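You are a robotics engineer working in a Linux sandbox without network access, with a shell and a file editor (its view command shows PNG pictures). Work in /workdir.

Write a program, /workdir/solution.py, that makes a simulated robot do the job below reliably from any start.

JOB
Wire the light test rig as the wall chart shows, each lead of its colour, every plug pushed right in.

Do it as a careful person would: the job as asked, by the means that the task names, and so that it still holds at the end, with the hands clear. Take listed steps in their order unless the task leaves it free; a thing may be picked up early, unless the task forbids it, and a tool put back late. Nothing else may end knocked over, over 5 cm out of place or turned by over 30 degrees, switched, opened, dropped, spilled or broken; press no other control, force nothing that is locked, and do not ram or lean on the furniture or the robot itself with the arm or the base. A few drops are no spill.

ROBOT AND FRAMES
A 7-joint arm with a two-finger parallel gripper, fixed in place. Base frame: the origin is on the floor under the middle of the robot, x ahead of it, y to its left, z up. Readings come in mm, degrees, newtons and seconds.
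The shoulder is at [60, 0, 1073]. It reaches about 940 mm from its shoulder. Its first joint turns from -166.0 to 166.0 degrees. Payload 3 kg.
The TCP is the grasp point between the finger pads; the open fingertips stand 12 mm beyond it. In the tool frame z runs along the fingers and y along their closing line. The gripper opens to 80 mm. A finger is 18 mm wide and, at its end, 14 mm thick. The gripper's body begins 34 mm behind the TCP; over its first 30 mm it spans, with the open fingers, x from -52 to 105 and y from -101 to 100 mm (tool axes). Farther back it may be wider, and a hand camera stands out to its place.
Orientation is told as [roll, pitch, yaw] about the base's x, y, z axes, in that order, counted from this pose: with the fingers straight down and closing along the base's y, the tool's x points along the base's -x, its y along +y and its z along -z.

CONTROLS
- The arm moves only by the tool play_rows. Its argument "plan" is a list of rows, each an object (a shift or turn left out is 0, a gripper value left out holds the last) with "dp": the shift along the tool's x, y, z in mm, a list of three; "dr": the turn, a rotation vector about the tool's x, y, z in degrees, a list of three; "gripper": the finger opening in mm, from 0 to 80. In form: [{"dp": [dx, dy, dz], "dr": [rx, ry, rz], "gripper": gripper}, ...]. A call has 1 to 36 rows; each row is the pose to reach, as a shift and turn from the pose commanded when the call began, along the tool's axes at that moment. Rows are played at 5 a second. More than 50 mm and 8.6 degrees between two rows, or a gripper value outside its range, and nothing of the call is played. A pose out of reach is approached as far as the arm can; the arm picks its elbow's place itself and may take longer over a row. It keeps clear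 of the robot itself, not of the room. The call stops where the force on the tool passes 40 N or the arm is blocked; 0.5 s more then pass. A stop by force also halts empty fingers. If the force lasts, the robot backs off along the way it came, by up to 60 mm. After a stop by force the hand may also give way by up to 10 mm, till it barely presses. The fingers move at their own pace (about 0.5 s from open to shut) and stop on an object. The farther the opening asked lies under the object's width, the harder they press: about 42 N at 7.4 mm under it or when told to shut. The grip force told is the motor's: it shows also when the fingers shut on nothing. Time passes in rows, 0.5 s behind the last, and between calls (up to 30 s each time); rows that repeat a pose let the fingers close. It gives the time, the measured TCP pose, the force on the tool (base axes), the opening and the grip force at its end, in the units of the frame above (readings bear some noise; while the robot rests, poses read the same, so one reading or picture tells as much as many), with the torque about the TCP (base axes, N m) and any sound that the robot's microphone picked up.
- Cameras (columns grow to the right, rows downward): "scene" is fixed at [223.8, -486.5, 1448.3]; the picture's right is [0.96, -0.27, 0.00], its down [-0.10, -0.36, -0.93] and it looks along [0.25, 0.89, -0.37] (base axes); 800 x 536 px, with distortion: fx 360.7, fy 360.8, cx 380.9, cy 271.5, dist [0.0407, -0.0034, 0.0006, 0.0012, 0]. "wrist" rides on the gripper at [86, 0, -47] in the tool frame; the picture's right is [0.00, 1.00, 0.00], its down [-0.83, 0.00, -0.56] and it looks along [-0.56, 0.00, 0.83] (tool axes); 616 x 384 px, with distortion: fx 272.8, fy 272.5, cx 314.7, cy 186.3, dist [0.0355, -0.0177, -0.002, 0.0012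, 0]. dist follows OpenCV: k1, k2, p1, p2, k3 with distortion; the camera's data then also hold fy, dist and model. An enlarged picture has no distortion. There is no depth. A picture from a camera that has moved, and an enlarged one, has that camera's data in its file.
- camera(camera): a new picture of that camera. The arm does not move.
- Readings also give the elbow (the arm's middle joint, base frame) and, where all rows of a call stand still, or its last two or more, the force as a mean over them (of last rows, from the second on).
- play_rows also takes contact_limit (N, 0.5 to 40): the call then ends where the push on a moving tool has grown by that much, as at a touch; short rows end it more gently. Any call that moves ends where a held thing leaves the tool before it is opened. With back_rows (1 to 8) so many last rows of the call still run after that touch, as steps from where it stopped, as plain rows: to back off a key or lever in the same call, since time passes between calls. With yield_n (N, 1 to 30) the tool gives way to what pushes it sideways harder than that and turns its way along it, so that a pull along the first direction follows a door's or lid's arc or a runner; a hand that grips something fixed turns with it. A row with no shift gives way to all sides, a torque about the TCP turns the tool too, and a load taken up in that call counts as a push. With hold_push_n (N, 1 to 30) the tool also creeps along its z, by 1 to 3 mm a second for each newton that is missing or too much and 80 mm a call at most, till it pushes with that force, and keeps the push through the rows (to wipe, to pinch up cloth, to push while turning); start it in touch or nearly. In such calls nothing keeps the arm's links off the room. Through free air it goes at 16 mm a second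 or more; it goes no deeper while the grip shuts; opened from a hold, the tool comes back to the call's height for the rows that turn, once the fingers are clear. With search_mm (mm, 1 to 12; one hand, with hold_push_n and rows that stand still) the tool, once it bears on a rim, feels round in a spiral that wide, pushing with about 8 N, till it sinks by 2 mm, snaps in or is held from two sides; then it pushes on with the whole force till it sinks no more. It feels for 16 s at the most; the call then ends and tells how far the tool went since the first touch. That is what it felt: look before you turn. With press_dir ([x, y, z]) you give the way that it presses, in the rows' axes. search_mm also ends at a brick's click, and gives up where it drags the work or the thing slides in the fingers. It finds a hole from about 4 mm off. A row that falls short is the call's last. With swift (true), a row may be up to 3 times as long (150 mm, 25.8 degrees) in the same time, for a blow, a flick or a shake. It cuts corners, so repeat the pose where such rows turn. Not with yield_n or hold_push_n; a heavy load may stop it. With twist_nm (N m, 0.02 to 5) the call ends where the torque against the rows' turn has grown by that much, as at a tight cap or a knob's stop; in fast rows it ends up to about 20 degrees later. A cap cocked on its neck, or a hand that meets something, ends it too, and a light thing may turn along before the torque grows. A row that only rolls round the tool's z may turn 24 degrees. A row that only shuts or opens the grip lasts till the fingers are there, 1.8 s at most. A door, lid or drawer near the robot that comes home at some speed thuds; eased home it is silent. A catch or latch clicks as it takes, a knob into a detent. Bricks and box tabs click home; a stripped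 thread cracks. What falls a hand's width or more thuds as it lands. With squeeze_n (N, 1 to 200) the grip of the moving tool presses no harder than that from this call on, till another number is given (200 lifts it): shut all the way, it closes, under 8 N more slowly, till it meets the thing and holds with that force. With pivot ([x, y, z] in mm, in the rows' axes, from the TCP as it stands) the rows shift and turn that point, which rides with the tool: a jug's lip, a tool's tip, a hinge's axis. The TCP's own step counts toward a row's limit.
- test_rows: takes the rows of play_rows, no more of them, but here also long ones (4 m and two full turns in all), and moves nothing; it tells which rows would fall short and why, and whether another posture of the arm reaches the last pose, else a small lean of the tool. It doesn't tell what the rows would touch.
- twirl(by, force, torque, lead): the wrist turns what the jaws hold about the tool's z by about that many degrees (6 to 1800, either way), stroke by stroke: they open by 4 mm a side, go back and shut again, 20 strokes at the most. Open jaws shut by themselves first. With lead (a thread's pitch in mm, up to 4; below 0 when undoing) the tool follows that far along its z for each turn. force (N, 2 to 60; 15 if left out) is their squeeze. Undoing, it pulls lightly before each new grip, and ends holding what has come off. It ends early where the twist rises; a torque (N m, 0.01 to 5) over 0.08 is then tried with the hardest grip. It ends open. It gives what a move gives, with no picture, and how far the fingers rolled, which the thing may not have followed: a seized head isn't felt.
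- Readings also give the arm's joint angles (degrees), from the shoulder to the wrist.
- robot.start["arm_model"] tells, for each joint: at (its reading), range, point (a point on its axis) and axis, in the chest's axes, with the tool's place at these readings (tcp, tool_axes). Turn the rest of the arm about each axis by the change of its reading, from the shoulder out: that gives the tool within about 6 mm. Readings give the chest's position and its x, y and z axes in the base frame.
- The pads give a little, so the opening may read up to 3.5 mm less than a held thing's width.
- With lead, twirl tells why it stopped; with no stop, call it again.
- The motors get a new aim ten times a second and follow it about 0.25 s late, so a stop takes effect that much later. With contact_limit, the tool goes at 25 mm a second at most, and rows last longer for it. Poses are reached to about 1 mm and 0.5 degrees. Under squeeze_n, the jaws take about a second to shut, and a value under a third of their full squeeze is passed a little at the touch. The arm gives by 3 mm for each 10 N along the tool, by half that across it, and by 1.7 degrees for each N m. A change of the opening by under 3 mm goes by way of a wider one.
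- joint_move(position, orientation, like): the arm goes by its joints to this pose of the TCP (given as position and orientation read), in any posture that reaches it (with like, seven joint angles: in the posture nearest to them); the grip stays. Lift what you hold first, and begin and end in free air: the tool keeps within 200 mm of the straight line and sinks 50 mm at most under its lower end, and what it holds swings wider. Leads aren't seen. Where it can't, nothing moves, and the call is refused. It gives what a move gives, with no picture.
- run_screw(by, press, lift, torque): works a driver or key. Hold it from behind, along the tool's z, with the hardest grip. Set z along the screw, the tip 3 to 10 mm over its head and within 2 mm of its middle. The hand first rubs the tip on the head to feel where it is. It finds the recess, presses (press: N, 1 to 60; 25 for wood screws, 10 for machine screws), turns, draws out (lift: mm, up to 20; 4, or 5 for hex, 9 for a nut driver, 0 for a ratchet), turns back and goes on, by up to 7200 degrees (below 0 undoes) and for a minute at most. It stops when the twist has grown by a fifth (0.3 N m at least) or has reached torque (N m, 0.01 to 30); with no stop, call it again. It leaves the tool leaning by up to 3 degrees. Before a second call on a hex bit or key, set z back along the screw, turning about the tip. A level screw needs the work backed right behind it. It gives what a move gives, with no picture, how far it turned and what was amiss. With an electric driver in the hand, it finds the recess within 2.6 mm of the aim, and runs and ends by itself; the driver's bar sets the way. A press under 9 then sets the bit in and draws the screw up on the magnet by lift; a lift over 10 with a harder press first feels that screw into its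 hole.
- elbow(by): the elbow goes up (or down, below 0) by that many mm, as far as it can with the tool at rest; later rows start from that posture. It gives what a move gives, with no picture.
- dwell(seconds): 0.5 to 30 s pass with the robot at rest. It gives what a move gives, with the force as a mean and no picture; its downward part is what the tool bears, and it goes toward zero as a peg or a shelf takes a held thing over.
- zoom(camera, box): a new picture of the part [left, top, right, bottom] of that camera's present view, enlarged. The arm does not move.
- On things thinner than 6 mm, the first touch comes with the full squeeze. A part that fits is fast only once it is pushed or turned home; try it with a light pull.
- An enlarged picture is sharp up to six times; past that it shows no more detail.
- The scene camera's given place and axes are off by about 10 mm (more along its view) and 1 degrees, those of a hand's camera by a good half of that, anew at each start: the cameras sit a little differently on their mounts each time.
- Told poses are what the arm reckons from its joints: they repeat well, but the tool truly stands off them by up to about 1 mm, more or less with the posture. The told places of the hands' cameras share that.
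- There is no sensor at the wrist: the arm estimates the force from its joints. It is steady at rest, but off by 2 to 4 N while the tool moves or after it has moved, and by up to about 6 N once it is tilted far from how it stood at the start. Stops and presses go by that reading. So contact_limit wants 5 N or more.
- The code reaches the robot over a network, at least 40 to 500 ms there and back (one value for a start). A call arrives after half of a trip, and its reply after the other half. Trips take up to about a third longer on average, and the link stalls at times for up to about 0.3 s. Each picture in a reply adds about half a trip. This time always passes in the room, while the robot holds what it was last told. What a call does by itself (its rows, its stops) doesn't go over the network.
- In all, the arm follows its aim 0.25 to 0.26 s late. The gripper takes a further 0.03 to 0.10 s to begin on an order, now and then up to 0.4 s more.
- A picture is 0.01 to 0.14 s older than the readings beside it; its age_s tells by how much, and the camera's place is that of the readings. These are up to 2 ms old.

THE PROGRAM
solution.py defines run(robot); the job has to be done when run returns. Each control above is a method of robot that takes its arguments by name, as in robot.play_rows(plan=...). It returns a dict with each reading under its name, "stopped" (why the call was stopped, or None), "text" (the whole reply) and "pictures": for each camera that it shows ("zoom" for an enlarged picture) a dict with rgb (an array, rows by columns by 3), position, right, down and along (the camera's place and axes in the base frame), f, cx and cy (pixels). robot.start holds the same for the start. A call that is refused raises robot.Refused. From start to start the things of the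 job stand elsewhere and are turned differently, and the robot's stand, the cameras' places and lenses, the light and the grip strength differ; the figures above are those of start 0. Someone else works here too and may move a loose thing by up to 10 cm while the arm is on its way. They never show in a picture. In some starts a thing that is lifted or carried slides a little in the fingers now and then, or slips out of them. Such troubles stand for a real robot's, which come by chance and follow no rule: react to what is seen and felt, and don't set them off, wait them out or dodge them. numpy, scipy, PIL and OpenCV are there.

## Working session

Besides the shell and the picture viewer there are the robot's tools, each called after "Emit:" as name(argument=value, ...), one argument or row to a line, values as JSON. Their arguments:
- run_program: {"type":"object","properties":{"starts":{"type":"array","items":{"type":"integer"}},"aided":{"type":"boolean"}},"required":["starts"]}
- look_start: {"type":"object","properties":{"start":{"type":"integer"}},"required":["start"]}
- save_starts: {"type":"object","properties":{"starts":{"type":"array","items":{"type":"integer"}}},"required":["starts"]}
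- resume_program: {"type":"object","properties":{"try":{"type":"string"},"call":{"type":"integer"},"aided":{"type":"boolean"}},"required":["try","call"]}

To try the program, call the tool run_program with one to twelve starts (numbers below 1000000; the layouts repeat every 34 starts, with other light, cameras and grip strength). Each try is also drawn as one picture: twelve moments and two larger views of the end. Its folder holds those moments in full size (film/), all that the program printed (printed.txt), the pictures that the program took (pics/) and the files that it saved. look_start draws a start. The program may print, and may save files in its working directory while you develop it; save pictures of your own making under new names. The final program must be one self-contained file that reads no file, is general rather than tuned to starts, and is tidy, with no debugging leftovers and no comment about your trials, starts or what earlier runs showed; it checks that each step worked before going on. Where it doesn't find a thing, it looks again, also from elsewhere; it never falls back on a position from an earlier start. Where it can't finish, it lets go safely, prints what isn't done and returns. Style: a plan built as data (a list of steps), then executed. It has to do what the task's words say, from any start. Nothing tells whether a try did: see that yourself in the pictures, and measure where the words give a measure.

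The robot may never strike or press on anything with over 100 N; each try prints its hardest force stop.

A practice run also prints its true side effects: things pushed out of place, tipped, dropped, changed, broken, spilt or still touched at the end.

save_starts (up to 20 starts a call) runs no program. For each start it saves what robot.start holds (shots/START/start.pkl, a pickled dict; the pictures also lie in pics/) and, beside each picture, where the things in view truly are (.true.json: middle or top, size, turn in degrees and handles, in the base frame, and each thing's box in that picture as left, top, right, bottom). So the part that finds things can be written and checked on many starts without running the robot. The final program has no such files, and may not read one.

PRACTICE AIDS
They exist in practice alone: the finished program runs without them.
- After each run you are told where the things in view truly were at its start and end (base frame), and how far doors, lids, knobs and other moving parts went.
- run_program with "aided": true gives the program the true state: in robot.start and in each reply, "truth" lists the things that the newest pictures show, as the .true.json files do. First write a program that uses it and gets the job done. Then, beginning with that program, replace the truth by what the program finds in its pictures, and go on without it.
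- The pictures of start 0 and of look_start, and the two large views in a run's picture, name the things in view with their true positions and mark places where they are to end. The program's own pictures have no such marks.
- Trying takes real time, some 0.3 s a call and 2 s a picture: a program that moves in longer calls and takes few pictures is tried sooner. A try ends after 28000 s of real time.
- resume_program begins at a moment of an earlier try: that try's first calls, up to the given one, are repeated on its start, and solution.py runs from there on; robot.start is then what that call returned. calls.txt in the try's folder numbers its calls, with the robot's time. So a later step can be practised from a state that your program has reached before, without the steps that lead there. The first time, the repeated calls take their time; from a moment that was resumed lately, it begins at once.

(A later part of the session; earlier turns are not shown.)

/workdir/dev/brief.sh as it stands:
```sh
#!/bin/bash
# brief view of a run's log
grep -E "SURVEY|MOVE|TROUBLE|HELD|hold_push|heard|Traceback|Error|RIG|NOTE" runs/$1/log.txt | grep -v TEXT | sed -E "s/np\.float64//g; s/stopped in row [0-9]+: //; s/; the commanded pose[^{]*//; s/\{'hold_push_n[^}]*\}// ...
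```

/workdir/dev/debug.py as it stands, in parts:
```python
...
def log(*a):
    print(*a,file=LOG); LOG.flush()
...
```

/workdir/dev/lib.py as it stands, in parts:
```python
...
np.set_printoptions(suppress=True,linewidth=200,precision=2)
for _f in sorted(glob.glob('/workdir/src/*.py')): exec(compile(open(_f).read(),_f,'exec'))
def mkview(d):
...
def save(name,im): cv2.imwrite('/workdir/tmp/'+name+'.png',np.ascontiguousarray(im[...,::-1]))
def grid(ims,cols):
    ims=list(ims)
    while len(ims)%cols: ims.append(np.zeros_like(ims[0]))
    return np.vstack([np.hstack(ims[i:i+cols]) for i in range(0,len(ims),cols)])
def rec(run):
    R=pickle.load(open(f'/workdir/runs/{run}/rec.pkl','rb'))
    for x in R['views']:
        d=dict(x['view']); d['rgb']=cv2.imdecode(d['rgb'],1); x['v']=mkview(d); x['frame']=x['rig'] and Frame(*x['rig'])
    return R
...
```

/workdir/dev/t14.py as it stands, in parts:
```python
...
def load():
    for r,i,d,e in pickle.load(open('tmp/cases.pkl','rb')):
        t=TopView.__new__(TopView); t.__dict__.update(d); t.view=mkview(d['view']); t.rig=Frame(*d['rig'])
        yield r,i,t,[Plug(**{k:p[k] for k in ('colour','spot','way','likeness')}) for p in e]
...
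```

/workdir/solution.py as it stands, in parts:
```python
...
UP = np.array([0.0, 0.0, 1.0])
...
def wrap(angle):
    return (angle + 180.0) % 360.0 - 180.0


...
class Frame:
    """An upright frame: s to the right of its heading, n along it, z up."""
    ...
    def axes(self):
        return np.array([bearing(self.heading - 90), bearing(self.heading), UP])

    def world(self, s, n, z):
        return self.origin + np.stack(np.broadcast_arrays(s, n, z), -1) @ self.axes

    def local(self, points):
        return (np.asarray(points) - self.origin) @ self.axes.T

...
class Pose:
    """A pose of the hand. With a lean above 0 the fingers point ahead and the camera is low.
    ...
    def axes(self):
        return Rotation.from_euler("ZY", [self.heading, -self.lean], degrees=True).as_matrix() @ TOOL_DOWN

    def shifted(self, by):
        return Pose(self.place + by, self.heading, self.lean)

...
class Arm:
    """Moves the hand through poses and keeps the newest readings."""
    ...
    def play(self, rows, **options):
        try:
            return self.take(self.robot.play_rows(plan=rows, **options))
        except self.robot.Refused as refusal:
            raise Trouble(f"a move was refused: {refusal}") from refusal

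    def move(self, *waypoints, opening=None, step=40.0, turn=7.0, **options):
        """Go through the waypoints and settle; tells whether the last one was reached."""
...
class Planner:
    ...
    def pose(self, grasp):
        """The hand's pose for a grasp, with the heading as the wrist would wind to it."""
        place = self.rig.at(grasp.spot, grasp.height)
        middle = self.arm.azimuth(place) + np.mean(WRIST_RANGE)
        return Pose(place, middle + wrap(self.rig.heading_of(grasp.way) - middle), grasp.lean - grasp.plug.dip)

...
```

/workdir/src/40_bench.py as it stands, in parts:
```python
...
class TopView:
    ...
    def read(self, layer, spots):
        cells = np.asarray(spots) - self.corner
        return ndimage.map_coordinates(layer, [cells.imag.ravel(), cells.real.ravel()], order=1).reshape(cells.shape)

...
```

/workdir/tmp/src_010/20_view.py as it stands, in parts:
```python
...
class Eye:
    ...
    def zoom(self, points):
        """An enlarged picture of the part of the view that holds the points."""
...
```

View /workdir/tmp/b.png

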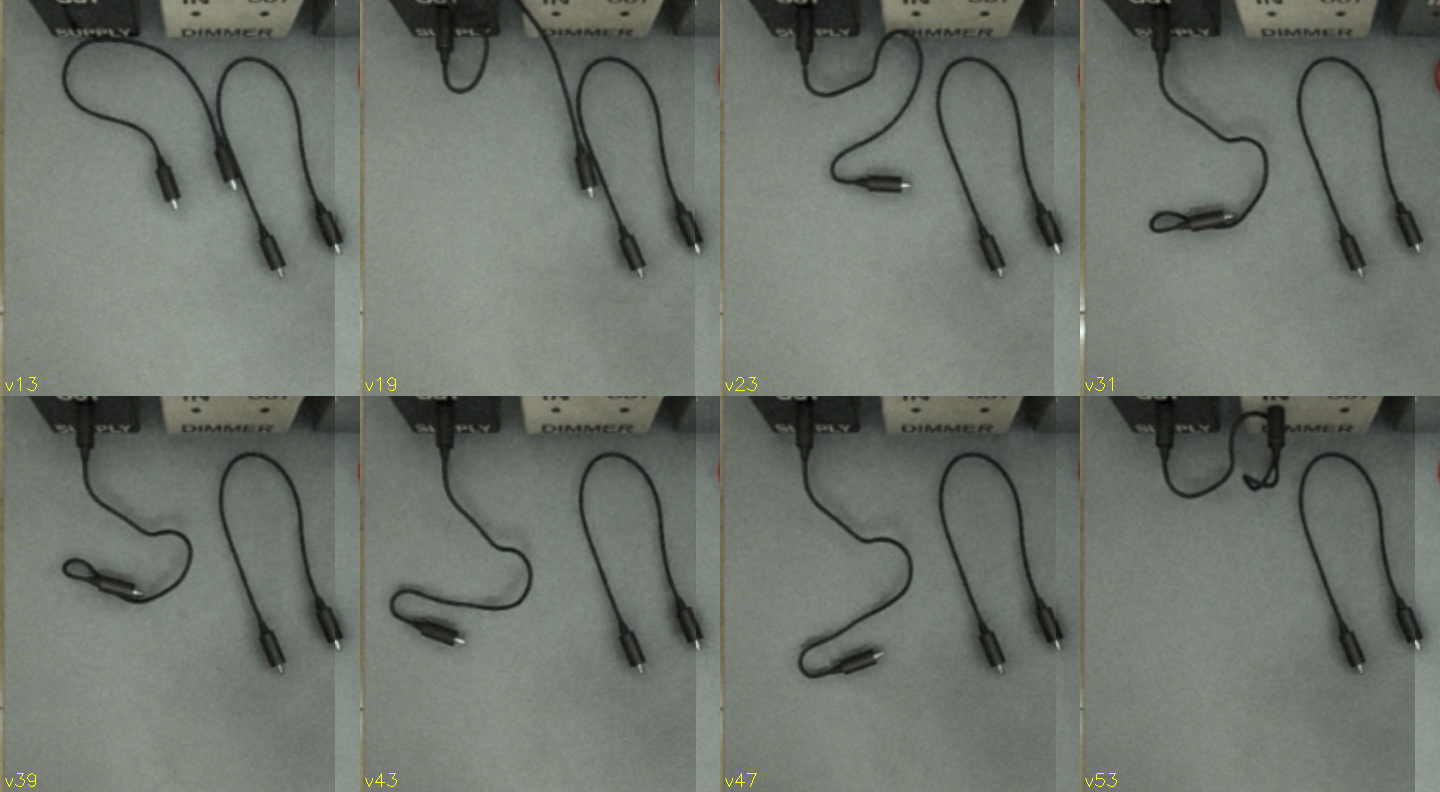

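View /workdir/tmp/a.png

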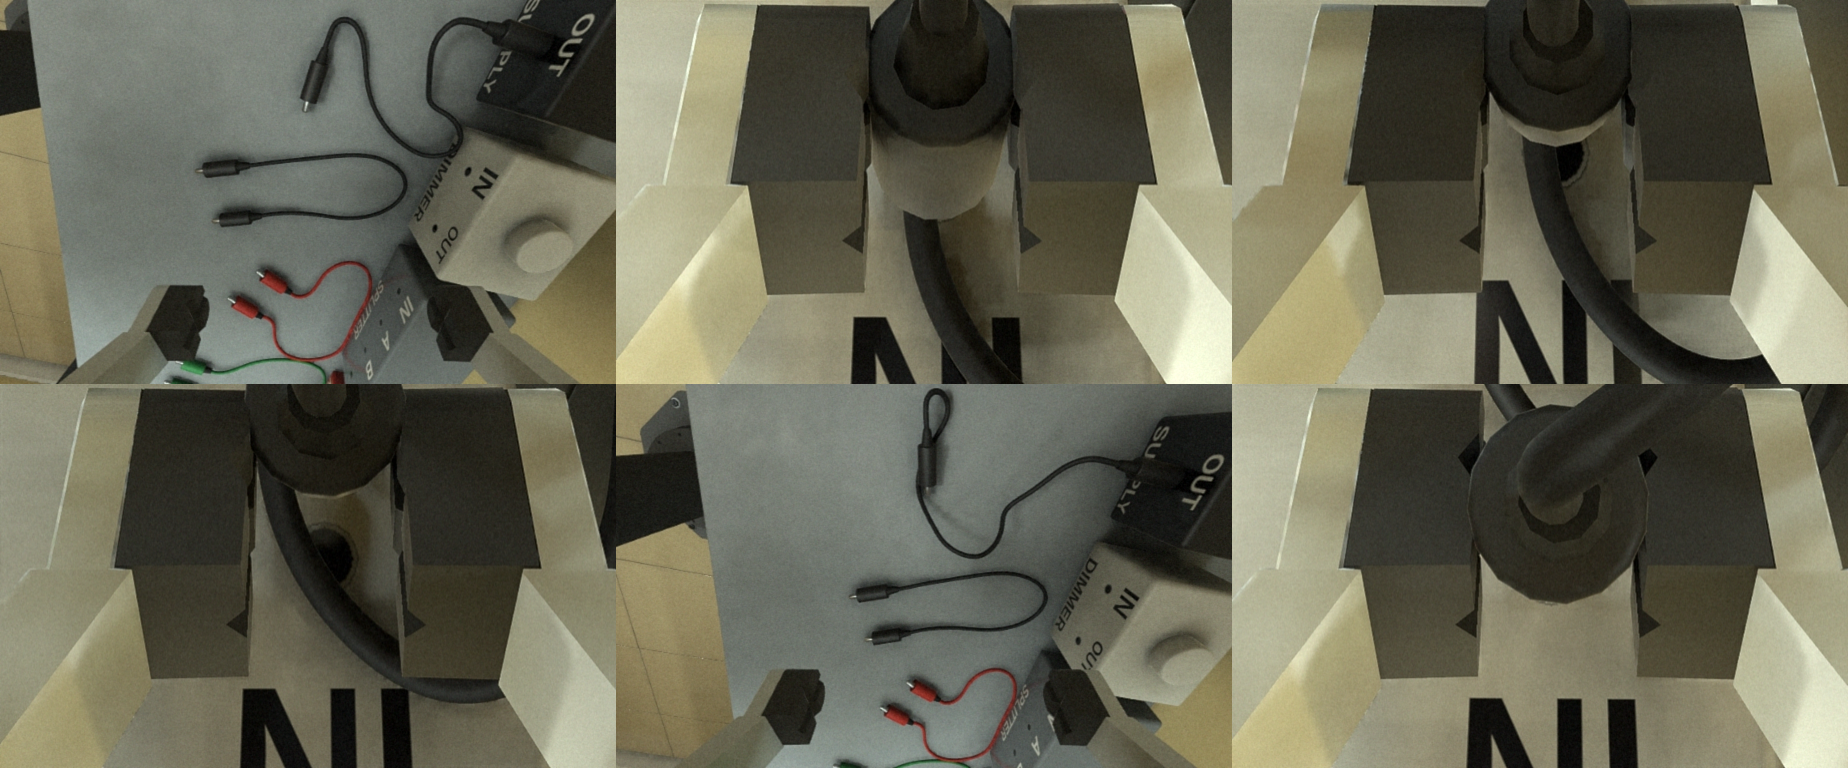

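```bash
cd /workdir && cat > dev/t43.py <<'E'
import re,glob,collections,numpy as np
D=collections.defaultdict(list)
for f in sorted(glob.glob('/workdir/runs/0*/log.txt')):
    if not re.search(r'/0(1[3-9]|2[7-9]|[3-9]\d)_',f): continue
    g=None
    for l in open(f):
        m=re.match(r'  v\d+ MOVE \w+ \w+ PLUG .* a(\S+) k(\S+) g(\S+) l(\S+) d(\S+)',l)
        if m: g=(int(m[1]),int(m[2]),float(m[4]),float(m[5])>0)
        m=re.match(r'   HELD v\d+ \[\(\((-?\d+), (\d+)\), \[(\S+), (\S+), (\S+)\]',l)
        if m and g:
            a,k=g[:2]
            if a<0 or a==0 and k<0: a,k=-a,-k
            D[(a,k)+g[2:]].append((float(m[4]),float(m[5]),int(m[2])-90)); g=None
for k in sorted(D):
    A=np.array(D[k]); print(k,len(A),'along',A[:,0].round(1).tolist() if len(A)<8 else np.percentile(A[:,0],[0,10,50,90,100]).round(1),'tilt',A[:,2].astype(int).tolist() if len(A)<8 else np.percentile(A[:,2],[0,2,10,50,90,98,100]).round(0))
E
python3 dev/t43.py; for r in 141 161; do dev/brief.sh 028_start$r 170 | grep -v "^SURVEY\|^MOVE" | python3 -c "
import sys
L=sys.stdin.read().split('\n'); blk=[]
for l in L+['  v0 MOVE']:
    if 'MOVE' in l:
        if sum('push_in' in b for b in blk)>1: print('\n'.join(blk))
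        blk=[]
    blk.append(l)"; done
```

```text
  v59 MOVE green IN PLUG cost 0.33 swing -163 g(39,-159)@163 f1 (-6,0) a0 k10 g6 l0.7 d0
   HELD v60 [((0, 90), [0.1, 5.9, -6.7])]
   #235 t509 insert/push_in play10  at 187.6,-21.8,48.9 w13.0 f[-1. -8.  1.]  sank{'went': [2.2, 1.0, -0.1]}
   #236 t517 insert/push_in play10  at 186.6,-21.4,49.6 w13.0 f[-1. -8.  1.]  sank{'went': [-0.5, 1.1, 0.7]}
   HELD v61 [((-2, 100), [0.2, 5.9, -6.4])]
   #242 t537 insert/push_in play10  at 185.9,-21.8,46.7 w13.0 f[-2. -7. -1.]  sank{'went': [1.9, 3.3, 1.9]}
   #243 t547 insert/push_in play10  at 186.4,-19.4,46.9 w13.0 f[-1. -8.  2.]  sank{'went': [1.9, 1.3, 0.3], 'heard': 'snap'}
  v75 MOVE green IN PLUG cost 0.00 swing -176 g(137,-256)@176 f1 (-6,0) a0 k0 g6 l0.7 d0
   HELD v76 [((2, 101), [-0.2, 4.8, -8.8])]
   #302 t680 insert/push_in play10  at 187.1,-22.2,47.0 w12.6 f[ 1. -7. -0.]   {'went': [0.9, 0.8, -0.2]}
   #303 t696 insert/push_in play10  at 187.4,-21.8,47.2 w12.6 f[ 1. -6.  0.]   {'went': [0.5, 0.2, 0.2]}
   HELD v77 [((3, 108), [-0.3, 5.8, -9.2])]
   #310 t717 insert/push_in play10  at 187.1,-24.7,42.6 w12.6 f[-1. -9. -1.]  sank{'went': [0.8, 0.8, -2.0]}
   #311 t726 insert/push_in play10  at 186.7,-24.2,43.4 w12.6 f[-1. -7. -1.]  sank{'went': [0.0, 0.7, 1.0]}
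   HELD v78 [((1, 99), [-0.3, 3.8, -10.1])]
   #317 t746 insert/push_in play10  at 187.3,-18.8,48.4 w12.6 f[ 0. -8. -0.]  sank{'went': [3.9, 3.9, 0.5], 'heard': 'snap'}
   #331 t774 press_home play10  at 186.8,-20.5,50.2 w12.6 f[  2. -19.   6.]   Traceback (most recent call last):
  File "/workdir/dev/t43.py", line 13, in <module>
    D[(a,k)+g[2:]].append((float(m[4]),float(m[5]),int(m[2])-90)); g=None
                                       ~~~~~^^^^^^
ValueError: could not convert string to float: '-12.5])'
```

```bash
cd /workdir && sed -i 's/\\\[(\\S+), (\\S+), (\\S+)\\\]/\\[([-.\\d]+), ([-.\\d]+), ([-.\\d]+)\\]/' dev/t43.py && python3 dev/t43.py; grep -h "DIP" runs/028_start161/log.txt | tr '\n' ';'; cat > dev/t37.py <<'E'
exec(open('/workdir/dev/lib.py').read())
R=rec('028_start141'); Q=rec('028_start161')
save('a',grid([cv2.resize(R['views'][i]['v'].rgb,(616,384)) for i in (58,60,61)]+[cv2.resize(Q['views'][i]['v'].rgb,(616,384)) for i in (74,75,76)],3))
E
python3 dev/t37.py
```

```text
(0, 0, 0.7, False) 476 along [2.1 3.7 4.7 5.9 7.2] tilt [-14.  -2.  -1.   0.   1.   4.  11.]
(0, 0, 0.7, True) 13 along [2.9 3.4 4.6 5.7 5.8] tilt [-6. -6. -5. -1.  3.  4.  4.]
(0, 0, 4.7, False) 38 along [3.  3.9 4.8 5.9 7.1] tilt [-2. -2. -1.  0.  1.  3.  4.]
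(0, 0, 4.7, True) 6 along [3.2, 3.5, 5.7, 5.5, 5.8, 4.2] tilt [-6, 1, -2, 3, -2, 1]
(0, 10, 0.7, False) 26 along [3.  3.8 5.8 6.8 8.8] tilt [-2. -2. -1.  0.  1.  2.  3.]
(0, 10, 0.7, True) 1 along [5.3] tilt [0]
(0, 10, 4.7, False) 7 along [7.4, 6.6, 6.2, 4.1, 2.3, 5.5, 6.7] tilt [0, 0, -2, 0, 0, 0, -1]
(0, 20, 0.7, False) 19 along [ 2.6  3.7  6.   8.9 12.3] tilt [-3. -3. -2.  0.  1.  3.  4.]
(0, 20, 4.7, False) 8 along [ 4.6  5.6  7.9  8.8 10.3] tilt [-1. -1. -0.  0.  5.  8.  9.]
(8, -20, 0.7, False) 2 along [4.7, 8.2] tilt [-35, 2]
(8, -10, 0.7, False) 5 along [6.1, 7.7, 4.4, 5.7, 6.5] tilt [0, 2, -1, 1, 1]
(8, 0, 0.7, False) 10 along [3.3 3.8 4.8 6.5 7.2] tilt [-3. -3. -3.  0.  3.  3.  3.]
(8, 0, 4.7, False) 2 along [3.0, 7.1] tilt [-1, 0]
(8, 10, 0.7, False) 1 along [5.4] tilt [-2]
(8, 10, 4.7, False) 1 along [5.2] tilt [4]
(8, 20, 0.7, False) 1 along [8.9] tilt [1]
(8, 20, 4.7, False) 2 along [9.4, 5.7] tilt [1, -1]
(16, -20, 0.7, False) 3 along [8.9, 5.7, 12.8] tilt [1, 2, 1]
(16, 0, 0.7, False) 6 along [-0.6, 5.0, 4.2, -0.2, 6.5, 5.8] tilt [0, 0, -1, 0, -2, 0]
(16, 20, 0.7, False) 1 along [3.4] tilt [-1]
   DIP -2 true [(90, 6.6)] base 134;   DIP 0 true [(90, 6.6)] base 135;   DIP 0 true [(90, 6.6)] base 135;   DIP 0 true [(90, 6.6)] base 135;   DIP -2 true [(90, 6.6)] base 135;   DIP 0 true [(90, 6.6)] base 136;   DIP -4 true [(90, 6.6)] base 135;   DIP 0 true [(90, 6.6)] base 135;   DIP -4 true [(90, 6.6)] base 134;   DIP -2 true [(90, 6.6)] base 134;
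```

View /workdir/tmp/a.png

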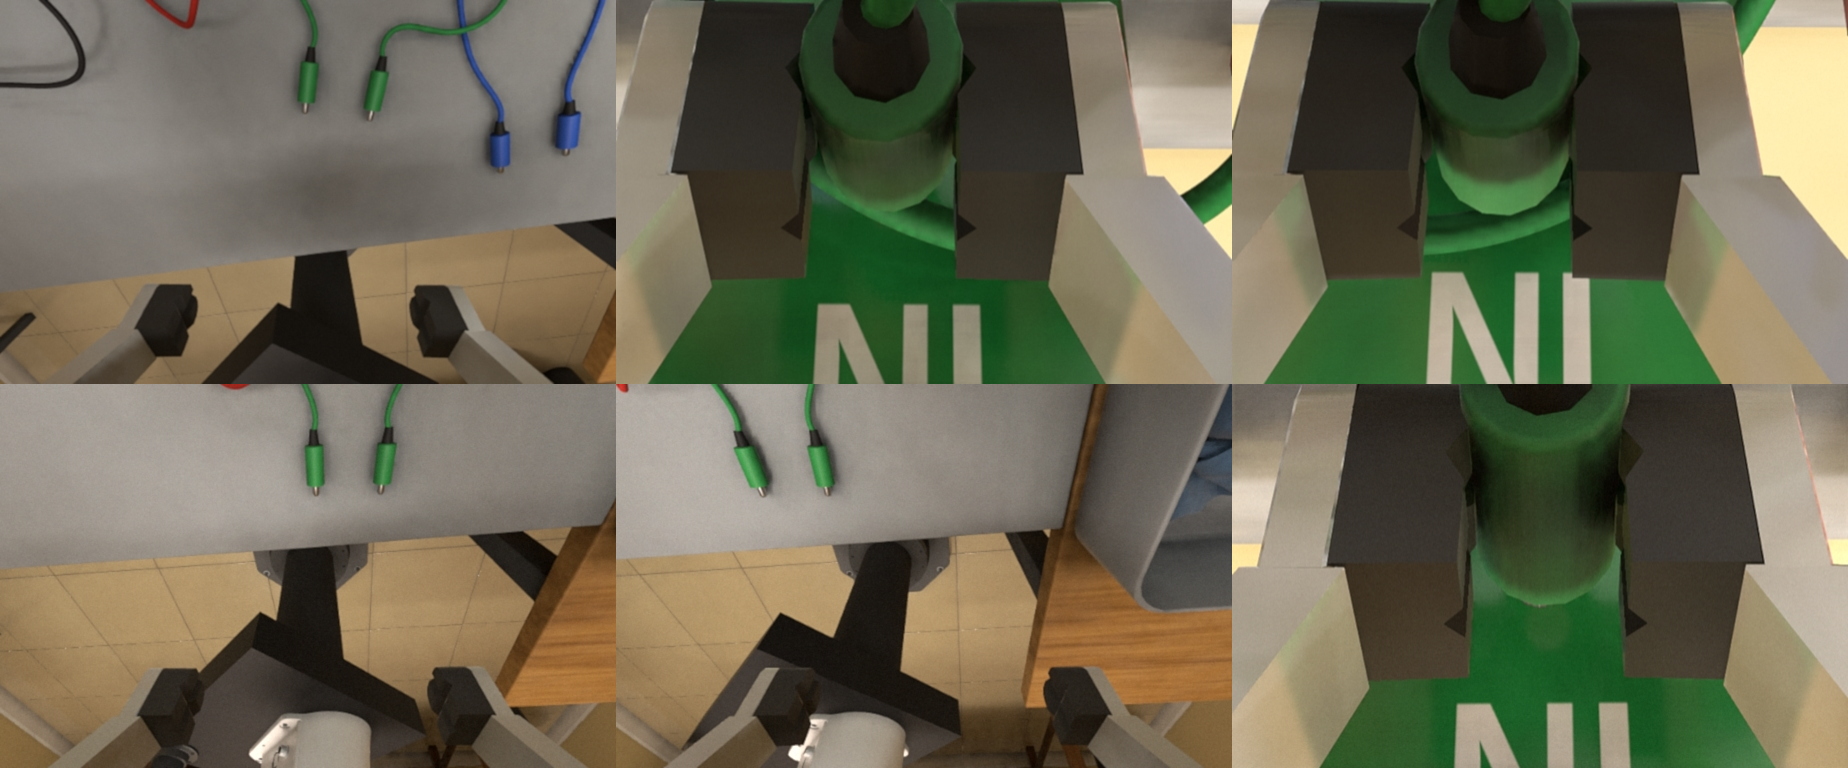

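```bash
cd /workdir && cat dev/ex4.py | head -50; grep -E "^   #(23[0-9]|24[0-3]) " runs/028_start141/log.txt | cut -c1-150; sed -n '88,97p' runs/028_start160/calls.txt | cut -c1-120;  grep -E "^   #(29[0-9]|30[0-3]) " runs/027_start128/log.txt | cut -c1-150
```

```text
def run(robot):
    arm=Arm(robot); eye=Eye(arm)
    g=rig_guesses(View(robot.start['pictures']['scene']),arm.shoulder)+rig_guesses(View(robot.start['pictures']['wrist']),arm.shoulder)
    rig=g[0]
    def pr(t): pass
    arm.go(eye.pose_for(rig.world(187,-230,340),rig.heading,40)); pr('a')
    v=eye.look(); rig=rig_guesses(v,arm.shoulder)[0]
    S=[]
    for k,(s,n,z,h,t,slack) in enumerate([(120,-170,215,0,44,60),(-130,-170,215,0,44,25),(-290,-170,215,-40,42,20),(-100,-150,225,-40,25,15),(170,-150,225,40,25,15),(-60,-150,215,40,42,15)]):
        arm.go(eye.pose_for(rig.world(s,n,z),rig.heading+h,t)); pr(k)
        v=eye.look(); m=socket_marks(v,rig,slack); S.append((v,m))
        rig,so,eye.mount,rms=adjust(S,Frame(np.r_[rig.origin[:2],740],rig.heading),eye.mount,5)
        print(len(m),end=" ")
    print({k:round(float(v),1) for k,v in so.items()})
    r2,so,m2,rms=adjust(S,Frame(np.r_[rig.origin[:2],740],rig.heading),eye.mount,.1); print(r2,m2.round(2),rms)
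    rig=r2; eye.mount=m2
    views=[]
    for s in (-220,0,240):
        arm.go(eye.pose_for(rig.world(s,-190,320),rig.heading,8)); pr('s'); views.append(eye.look())
    arm.go(eye.pose_for(rig.world(330,-230,330),rig.heading-40,20)); pr('s'); views.append(eye.look())
    arm.go(eye.pose_for(rig.world(-60,-190,330),rig.heading,66)); pr('c'); views.append(eye.look())
    pickle.dump(dict(rig=(rig.origin,rig.heading),mount=eye.mount,so=so,views=[v.__dict__ for v in views],sight=[(v.__dict__,m) for v,m in S]),open('data.pkl','wb'))
   #230 t492 insert/push_in/carry play27  at 168.2,-104.4,113.9 w13.0 f[-0.  1.  1.] q[ 41  25  -9 125  34  19 -56]  
   #231 t493 insert/push_in/carry play4  at 187.1,-84.4,115.8 w13.0 f[-1.  2.  2.] q[ 46  28 -14 120  32  19 -40]  
   #232 t496 insert/push_in play8  at 187.7,-40.2,49.4 w13.0 f[-1.  1.  1.] q[ 43  42 -11 108  33  18 -40]  
   #234 t498 insert/push_in play13 {'contact_limit': 6} at 186.5,-24.3,48.9 w13.0 f[-0.  4.  0.] q[ 43  43 -11 105  32  19 -38] stopped in row 9: the 
   #235 t509 insert/push_in play10 {'hold_push_n': 20, 'search_mm': 5} at 187.6,-21.8,48.9 w13.0 f[-1. -8.  1.] q[ 42  44 -11 104  30  21 -38] stopped
   #236 t517 insert/push_in play10 {'hold_push_n': 26, 'search_mm': 5} at 186.6,-21.4,49.6 w13.0 f[-1. -8.  1.] q[ 43  44 -12 103  29  24 -34] stopped
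   #237 t519 insert/push_in play7  at 187.0,-62.4,49.5 w13.0 f[-0.  1.  1.] q[ 40  39  -8 113  32  15 -41]  
   #238 t523 insert/push_in/carry play14  at 187.1,-85.6,115.3 w13.0 f[-1.  2.  0.] q[ 33  27   1 124  44   6 -54]  
   #239 t525 insert/push_in play8  at 186.9,-40.9,46.1 w13.0 f[-1.  1.  2.] q[ 32  42   3 111  43   3 -54]  
   #241 t528 insert/push_in play13 {'contact_limit': 6} at 186.7,-25.7,44.7 w13.0 f[-0.  1. -2.] q[ 33  43   1 108  42   5 -52] stopped in row 9: the 
   #242 t537 insert/push_in play10 {'hold_push_n': 20, 'search_mm': 5} at 185.9,-21.8,46.7 w13.0 f[-2. -7. -1.] q[ 36  43  -1 107  40   7 -47] stopped
   #243 t547 insert/push_in play10 {'hold_push_n': 26, 'search_mm': 5} at 186.4,-19.4,46.9 w13.0 f[-1. -8.  2.] q[ 38  44  -4 107  37   9 -45] stopped
88 182.0 s zoom
89 183.9 s play_rows
90 201.3 s play_rows
91 218.4 s play_rows
92 220.3 s play_rows
93 221.7 s play_rows
94 225.2 s play_rows
95 227.5 s play_rows
96 227.8 s zoom
97 229.8 s play_rows
   #290 t612 pick play7  at 182.8,-197.0,46.8 w12.9 f[ 1.  0. -0.] q[  22   34    4  113   11   45 -148]  
   #291 t617 insert/push_in/carry play23  at -45.2,-84.7,114.6 w12.9 f[0. 0. 1.] q[ 71  32 -19 115  22  19  -9]  
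   #292 t619 insert/push_in play8  at -43.7,-40.3,49.8 w12.9 f[2. 1. 1.] q[ 67  46 -16 102  25  19 -10]  
   #294 t622 insert/push_in play13 {'contact_limit': 6} at -43.9,-23.8,49.4 w12.9 f[ 0.  1. -1.] q[ 66  48 -16  97  24  21  -9] stopped in row 9: the 
   #295 t639 insert/push_in play10 {'hold_push_n': 20, 'search_mm': 5} at -43.3,-20.9,50.7 w12.9 f[ 1. -8. -0.] q[ 66  49 -16  95  21  26  -8] stopped
   #296 t647 insert/push_in play10 {'hold_push_n': 26, 'search_mm': 5} at -43.5,-20.4,51.7 w12.7 f[-0. -7.  2.] q[ 65  49 -16  93  20  30  -7] stopped
   #297 t649 insert/push_in play7  at -43.7,-63.6,49.8 w12.7 f[ 1.  2. -1.] q[ 66  43 -14 107  22  17  -9]  
   #298 t653 insert/push_in/carry play14  at -44.2,-85.0,114.3 w12.7 f[ 1. -1. -0.] q[ 65  32 -12 120  22   4 -10]  
   #299 t655 insert/push_in play8  at -43.6,-41.7,46.3 w12.7 f[ 3.  0. -0.] q[ 63  46 -10 107  25   4 -12]  
   #301 t658 insert/push_in play13 {'contact_limit': 6} at -44.1,-25.5,45.6 w12.9 f[ 2. -0. -3.] q[ 63  48 -11 102  24   7 -11] stopped in row 9: the 
   #302 t675 insert/push_in play10 {'hold_push_n': 20, 'search_mm': 5} at -43.8,-22.8,44.9 w12.7 f[ 1. -7. -0.] q[ 62  48 -10 102  22   8 -10]  {'the 
   #303 t692 insert/push_in play10 {'hold_push_n': 26, 'search_mm': 5} at -44.8,-22.8,44.5 w12.7 f[ 2. -9. -1.] q[ 63  48 -11 103  22   4  -7]  {'the 
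```

```bash
cd /workdir && cat > dev/ex5.py <<'E'
def run(robot):
    arm=Arm(robot); CASES=CASELIST
    origin,heading,s=min(CASES,key=lambda c:np.linalg.norm(Frame(np.array(c[0]),c[1]).world(c[2],-63,49)-arm.pose.place))
    rig=Frame(np.array(origin),heading); inward=rig.axes[1]
    home=Pose(rig.world(s,-18.5,49.6),arm.pose.heading+wrap(heading-arm.pose.heading),16)
    def at(n,z): return replace(home,place=rig.world(s,n,z))
    far=FAR if s>-200 else -240
    arm.move(at(-80,HIGH),at(far,HIGH),step=25); robot.camera(camera='wrist')
    arm.move(at(-83,HIGH),home.shifted(-35*inward+20*UP),step=25)
    arm.move(home.shifted(-22*inward),step=15)
    im=robot.zoom(camera='wrist',box=[234,284,394,384])['pictures']['zoom']['rgb']; cv2.imwrite('z.png',np.asarray(im)[...,::-1])
    arm.move(home.shifted(4*inward),step=2.5,contact_limit=6)
    for f in (20,26):
        r=arm.play([{}]*10,hold_push_n=f,press_dir=(arm.axes.T@inward).tolist(),search_mm=5); print(f,r.get('heard'),rig.local(arm.pose.place).round(1))
        if r.get('heard'): break
E
cat > dev/mk5.py <<'E'
import pickle,sys,glob
C=[]
for run,s in (('028_start141',187),('028_start160',-256),('027_start128',-44)):
    R=pickle.load(open(f'/workdir/runs/{run}/rec.pkl','rb')); C.append((R['rig'][0].tolist(),float(R['rig'][1]),s))
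src=''.join(open(f).read() for f in sorted(glob.glob('/workdir/src/*.py')))
open('/workdir/solution.py','w').write(src+'\n'+open('/workdir/dev/ex5.py').read().replace('CASELIST',repr(C)).replace('FAR',sys.argv[1]).replace('HIGH',sys.argv[2]))
E
python3 dev/mk5.py -290 70
```

```text
(no output)
```

Emit:
resume_program(
  try="028_start141",
  call=237,
)

```text
start 141: the program ran to its end; ended at 538 s after 7 calls; force stops 0; side effects: rg plug2a is still touched; picture: runs/029_start141/film.png
truly, at the start (base frame, mm): black test lead middle [256.0, 578.0, 743.0]; black barrel plug middle [158.0, 563.0, 747.0], turned 114.0 degrees; black barrel plug middle [179.0, 515.0, 747.0], turned 114.0 degrees; black test lead middle [388.0, 591.0, 743.0]; black barrel plug middle [323.0, 539.0, 747.0], turned 143.0 degrees; black barrel plug middle [364.0, 507.0, 747.0], turned 143.0 degrees; green test lead middle [544.0, 371.0, 746.0]; green barrel plug middle [446.0, 362.0, 747.0], turned 120.0 degrees; green barrel plug middle [472.0, 317.0, 747.0], turned 119.0 degrees; blue test lead middle [589.0, 281.0, 743.0]; blue barrel plug middle [498.0, 202.0, 747.0], turned 144.0 degrees; blue barrel plug middle [540.0, 171.0, 747.0], turned 144.0 degrees; red test lead middle [460.0, 486.0, 743.0]; red barrel plug middle [370.0, 420.0, 747.0], turned 159.0 degrees; red barrel plug middle [418.0, 402.0, 747.0], turned 159.0 degrees
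truly, at the end (base frame, mm): black test lead middle [247.0, 634.0, 763.0]; black barrel plug middle [339.0, 672.0, 783.0], turned -45.0 degrees; black barrel plug middle [280.0, 732.0, 782.0], turned -45.0 degrees; black test lead middle [349.0, 547.0, 769.0]; black barrel plug middle [427.0, 585.0, 782.0], turned -45.0 degrees; black barrel plug middle [376.0, 636.0, 782.0], turned -45.0 degrees; green test lead middle [587.0, 333.0, 753.0]; green barrel plug middle [653.0, 359.0, 782.0], turned -44.0 degrees; green barrel plug middle [466.0, 312.0, 747.0], turned 109.0 degrees; blue test lead middle [587.0, 277.0, 744.0]; blue barrel plug middle [495.0, 192.0, 747.0], turned 138.0 degrees; blue barrel plug middle [540.0, 171.0, 747.0], turned 144.0 degrees; red test lead middle [480.0, 458.0, 772.0]; red barrel plug middle [520.0, 491.0, 783.0], turned -45.0 degrees; red barrel plug middle [586.0, 426.0, 782.0], turned -45.0 degrees; blue t-shirt middle [756.0, 25.0, 788.0], its own corners (two of the hem, then the upper outer ends) [[684.0, 86.0, 748.0], [777.0, 31.0, 746.0], [608.0, -10.0, 756.0], [749.0, 116.0, 745.0]], the middle of its top edge [812.0, -76.0, 748.0], 12% lying open
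truly, parts that move: door lever turns from 0 (shut) to 40 (open) degrees: -0 at the start, -0 to -0 on the way, -0 at the end
20 snap [186.9 -18.9  49. ]
```

Emit:
resume_program(
  try="028_start160",
  call=93,
)

```text
start 160: the program ran to its end; ended at 265 s after 8 calls; force stops 0; side effects: rg plug0b is still touched; picture: runs/030_start160/film.png
truly, at the start (base frame, mm): black test lead middle [354.0, 688.0, 743.0]; black barrel plug middle [316.0, 611.0, 747.0], turned 153.0 degrees; black barrel plug middle [362.0, 588.0, 747.0], turned 153.0 degrees; black test lead middle [404.0, 586.0, 743.0]; black barrel plug middle [337.0, 509.0, 747.0], turned 158.0 degrees; black barrel plug middle [385.0, 490.0, 747.0], turned 158.0 degrees; green test lead middle [633.0, 367.0, 743.0]; green barrel plug middle [541.0, 309.0, 747.0], turned 121.0 degrees; green barrel plug middle [568.0, 265.0, 747.0], turned 121.0 degrees; blue test lead middle [778.0, 192.0, 743.0]; blue barrel plug middle [673.0, 162.0, 747.0], turned 100.0 degrees; blue barrel plug middle [682.0, 111.0, 747.0], turned 100.0 degrees; red test lead middle [550.0, 494.0, 743.0]; red barrel plug middle [470.0, 477.0, 747.0], turned 109.0 degrees; red barrel plug middle [486.0, 428.0, 747.0], turned 109.0 degrees
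truly, at the end (base frame, mm): black test lead middle [379.0, 675.0, 770.0]; black barrel plug middle [351.0, 732.0, 782.0], turned -45.0 degrees; black barrel plug middle [412.0, 675.0, 773.0], turned -49.0 degrees; black test lead middle [404.0, 586.0, 743.0]; black barrel plug middle [337.0, 509.0, 747.0], turned 158.0 degrees; black barrel plug middle [385.0, 490.0, 747.0], turned 158.0 degrees; green test lead middle [633.0, 367.0, 743.0]; green barrel plug middle [541.0, 309.0, 747.0], turned 121.0 degrees; green barrel plug middle [568.0, 265.0, 747.0], turned 121.0 degrees; blue test lead middle [778.0, 192.0, 743.0]; blue barrel plug middle [673.0, 162.0, 747.0], turned 100.0 degrees; blue barrel plug middle [682.0, 111.0, 747.0], turned 100.0 degrees; red test lead middle [550.0, 494.0, 743.0]; red barrel plug middle [470.0, 477.0, 747.0], turned 109.0 degrees; red barrel plug middle [486.0, 428.0, 747.0], turned 109.0 degrees
truly, parts that move: door lever turns from 0 (shut) to 40 (open) degrees: -0 at the start, -0 to -0 on the way, -0 at the end
20 None [-251.9  -10.8   48.3]
26 None [-256.   -10.8   52.1]
```

Emit:
resume_program(
  try="027_start128",
  call=297,
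)

```text
start 128: the program ran to its end; ended at 688 s after 8 calls; force stops 0; side effects: rg plug3a is still touched; rg lead red4 is still touched; picture: runs/031_start128/film.png
truly, at the start (base frame, mm): black test lead middle [188.0, 641.0, 743.0]; black barrel plug middle [102.0, 590.0, 747.0], turned 136.0 degrees; black barrel plug middle [139.0, 554.0, 747.0], turned 136.0 degrees; black test lead middle [415.0, 608.0, 743.0]; black barrel plug middle [315.0, 619.0, 747.0], turned 99.0 degrees; black barrel plug middle [325.0, 568.0, 747.0], turned 99.0 degrees; green test lead middle [613.0, 429.0, 743.0]; green barrel plug middle [550.0, 365.0, 747.0], turned 171.0 degrees; green barrel plug middle [601.0, 357.0, 747.0], turned 171.0 degrees; blue test lead middle [656.0, 243.0, 743.0]; blue barrel plug middle [588.0, 143.0, 747.0], turned 158.0 degrees; blue barrel plug middle [636.0, 124.0, 747.0], turned 158.0 degrees; red test lead middle [476.0, 537.0, 743.0]; red barrel plug middle [373.0, 485.0, 747.0], turned 169.0 degrees; red barrel plug middle [424.0, 475.0, 747.0], turned 169.0 degrees
truly, at the end (base frame, mm): black test lead middle [281.0, 671.0, 763.0]; black barrel plug middle [375.0, 708.0, 783.0], turned -45.0 degrees; black barrel plug middle [315.0, 767.0, 782.0], turned -45.0 degrees; black test lead middle [376.0, 576.0, 762.0]; black barrel plug middle [463.0, 620.0, 782.0], turned -45.0 degrees; black barrel plug middle [412.0, 671.0, 782.0], turned -45.0 degrees; green test lead middle [540.0, 458.0, 762.0]; green barrel plug middle [494.0, 589.0, 782.0], turned -45.0 degrees; blue test lead middle [557.0, 357.0, 752.0]; blue barrel plug middle [525.0, 558.0, 782.0], turned -44.0 degrees; red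 test lead middle [531.0, 520.0, 772.0]; red barrel plug middle [556.0, 527.0, 782.0], turned -45.0 degrees
20 None [-44.2 -20.4  46.4]
26 snap [-43.9 -17.6  49.5]
```

```bash
cd /workdir && cat > dev/t37.py <<'E'
import cv2,glob,numpy as np
rows=[]
for r in ('029_start141','030_start160','031_start128'):
    w=sorted(glob.glob(f'/workdir/runs/{r}/pics/*wrist.png'))[-1]
    rows.append(np.vstack([cv2.resize(cv2.imread(f),(616,384)) for f in (w,f'/workdir/runs/{r}/z.png')]))
cv2.imwrite('/workdir/tmp/a.png',np.hstack(rows))
E
python3 dev/t37.py
```

```text
(no output)
```

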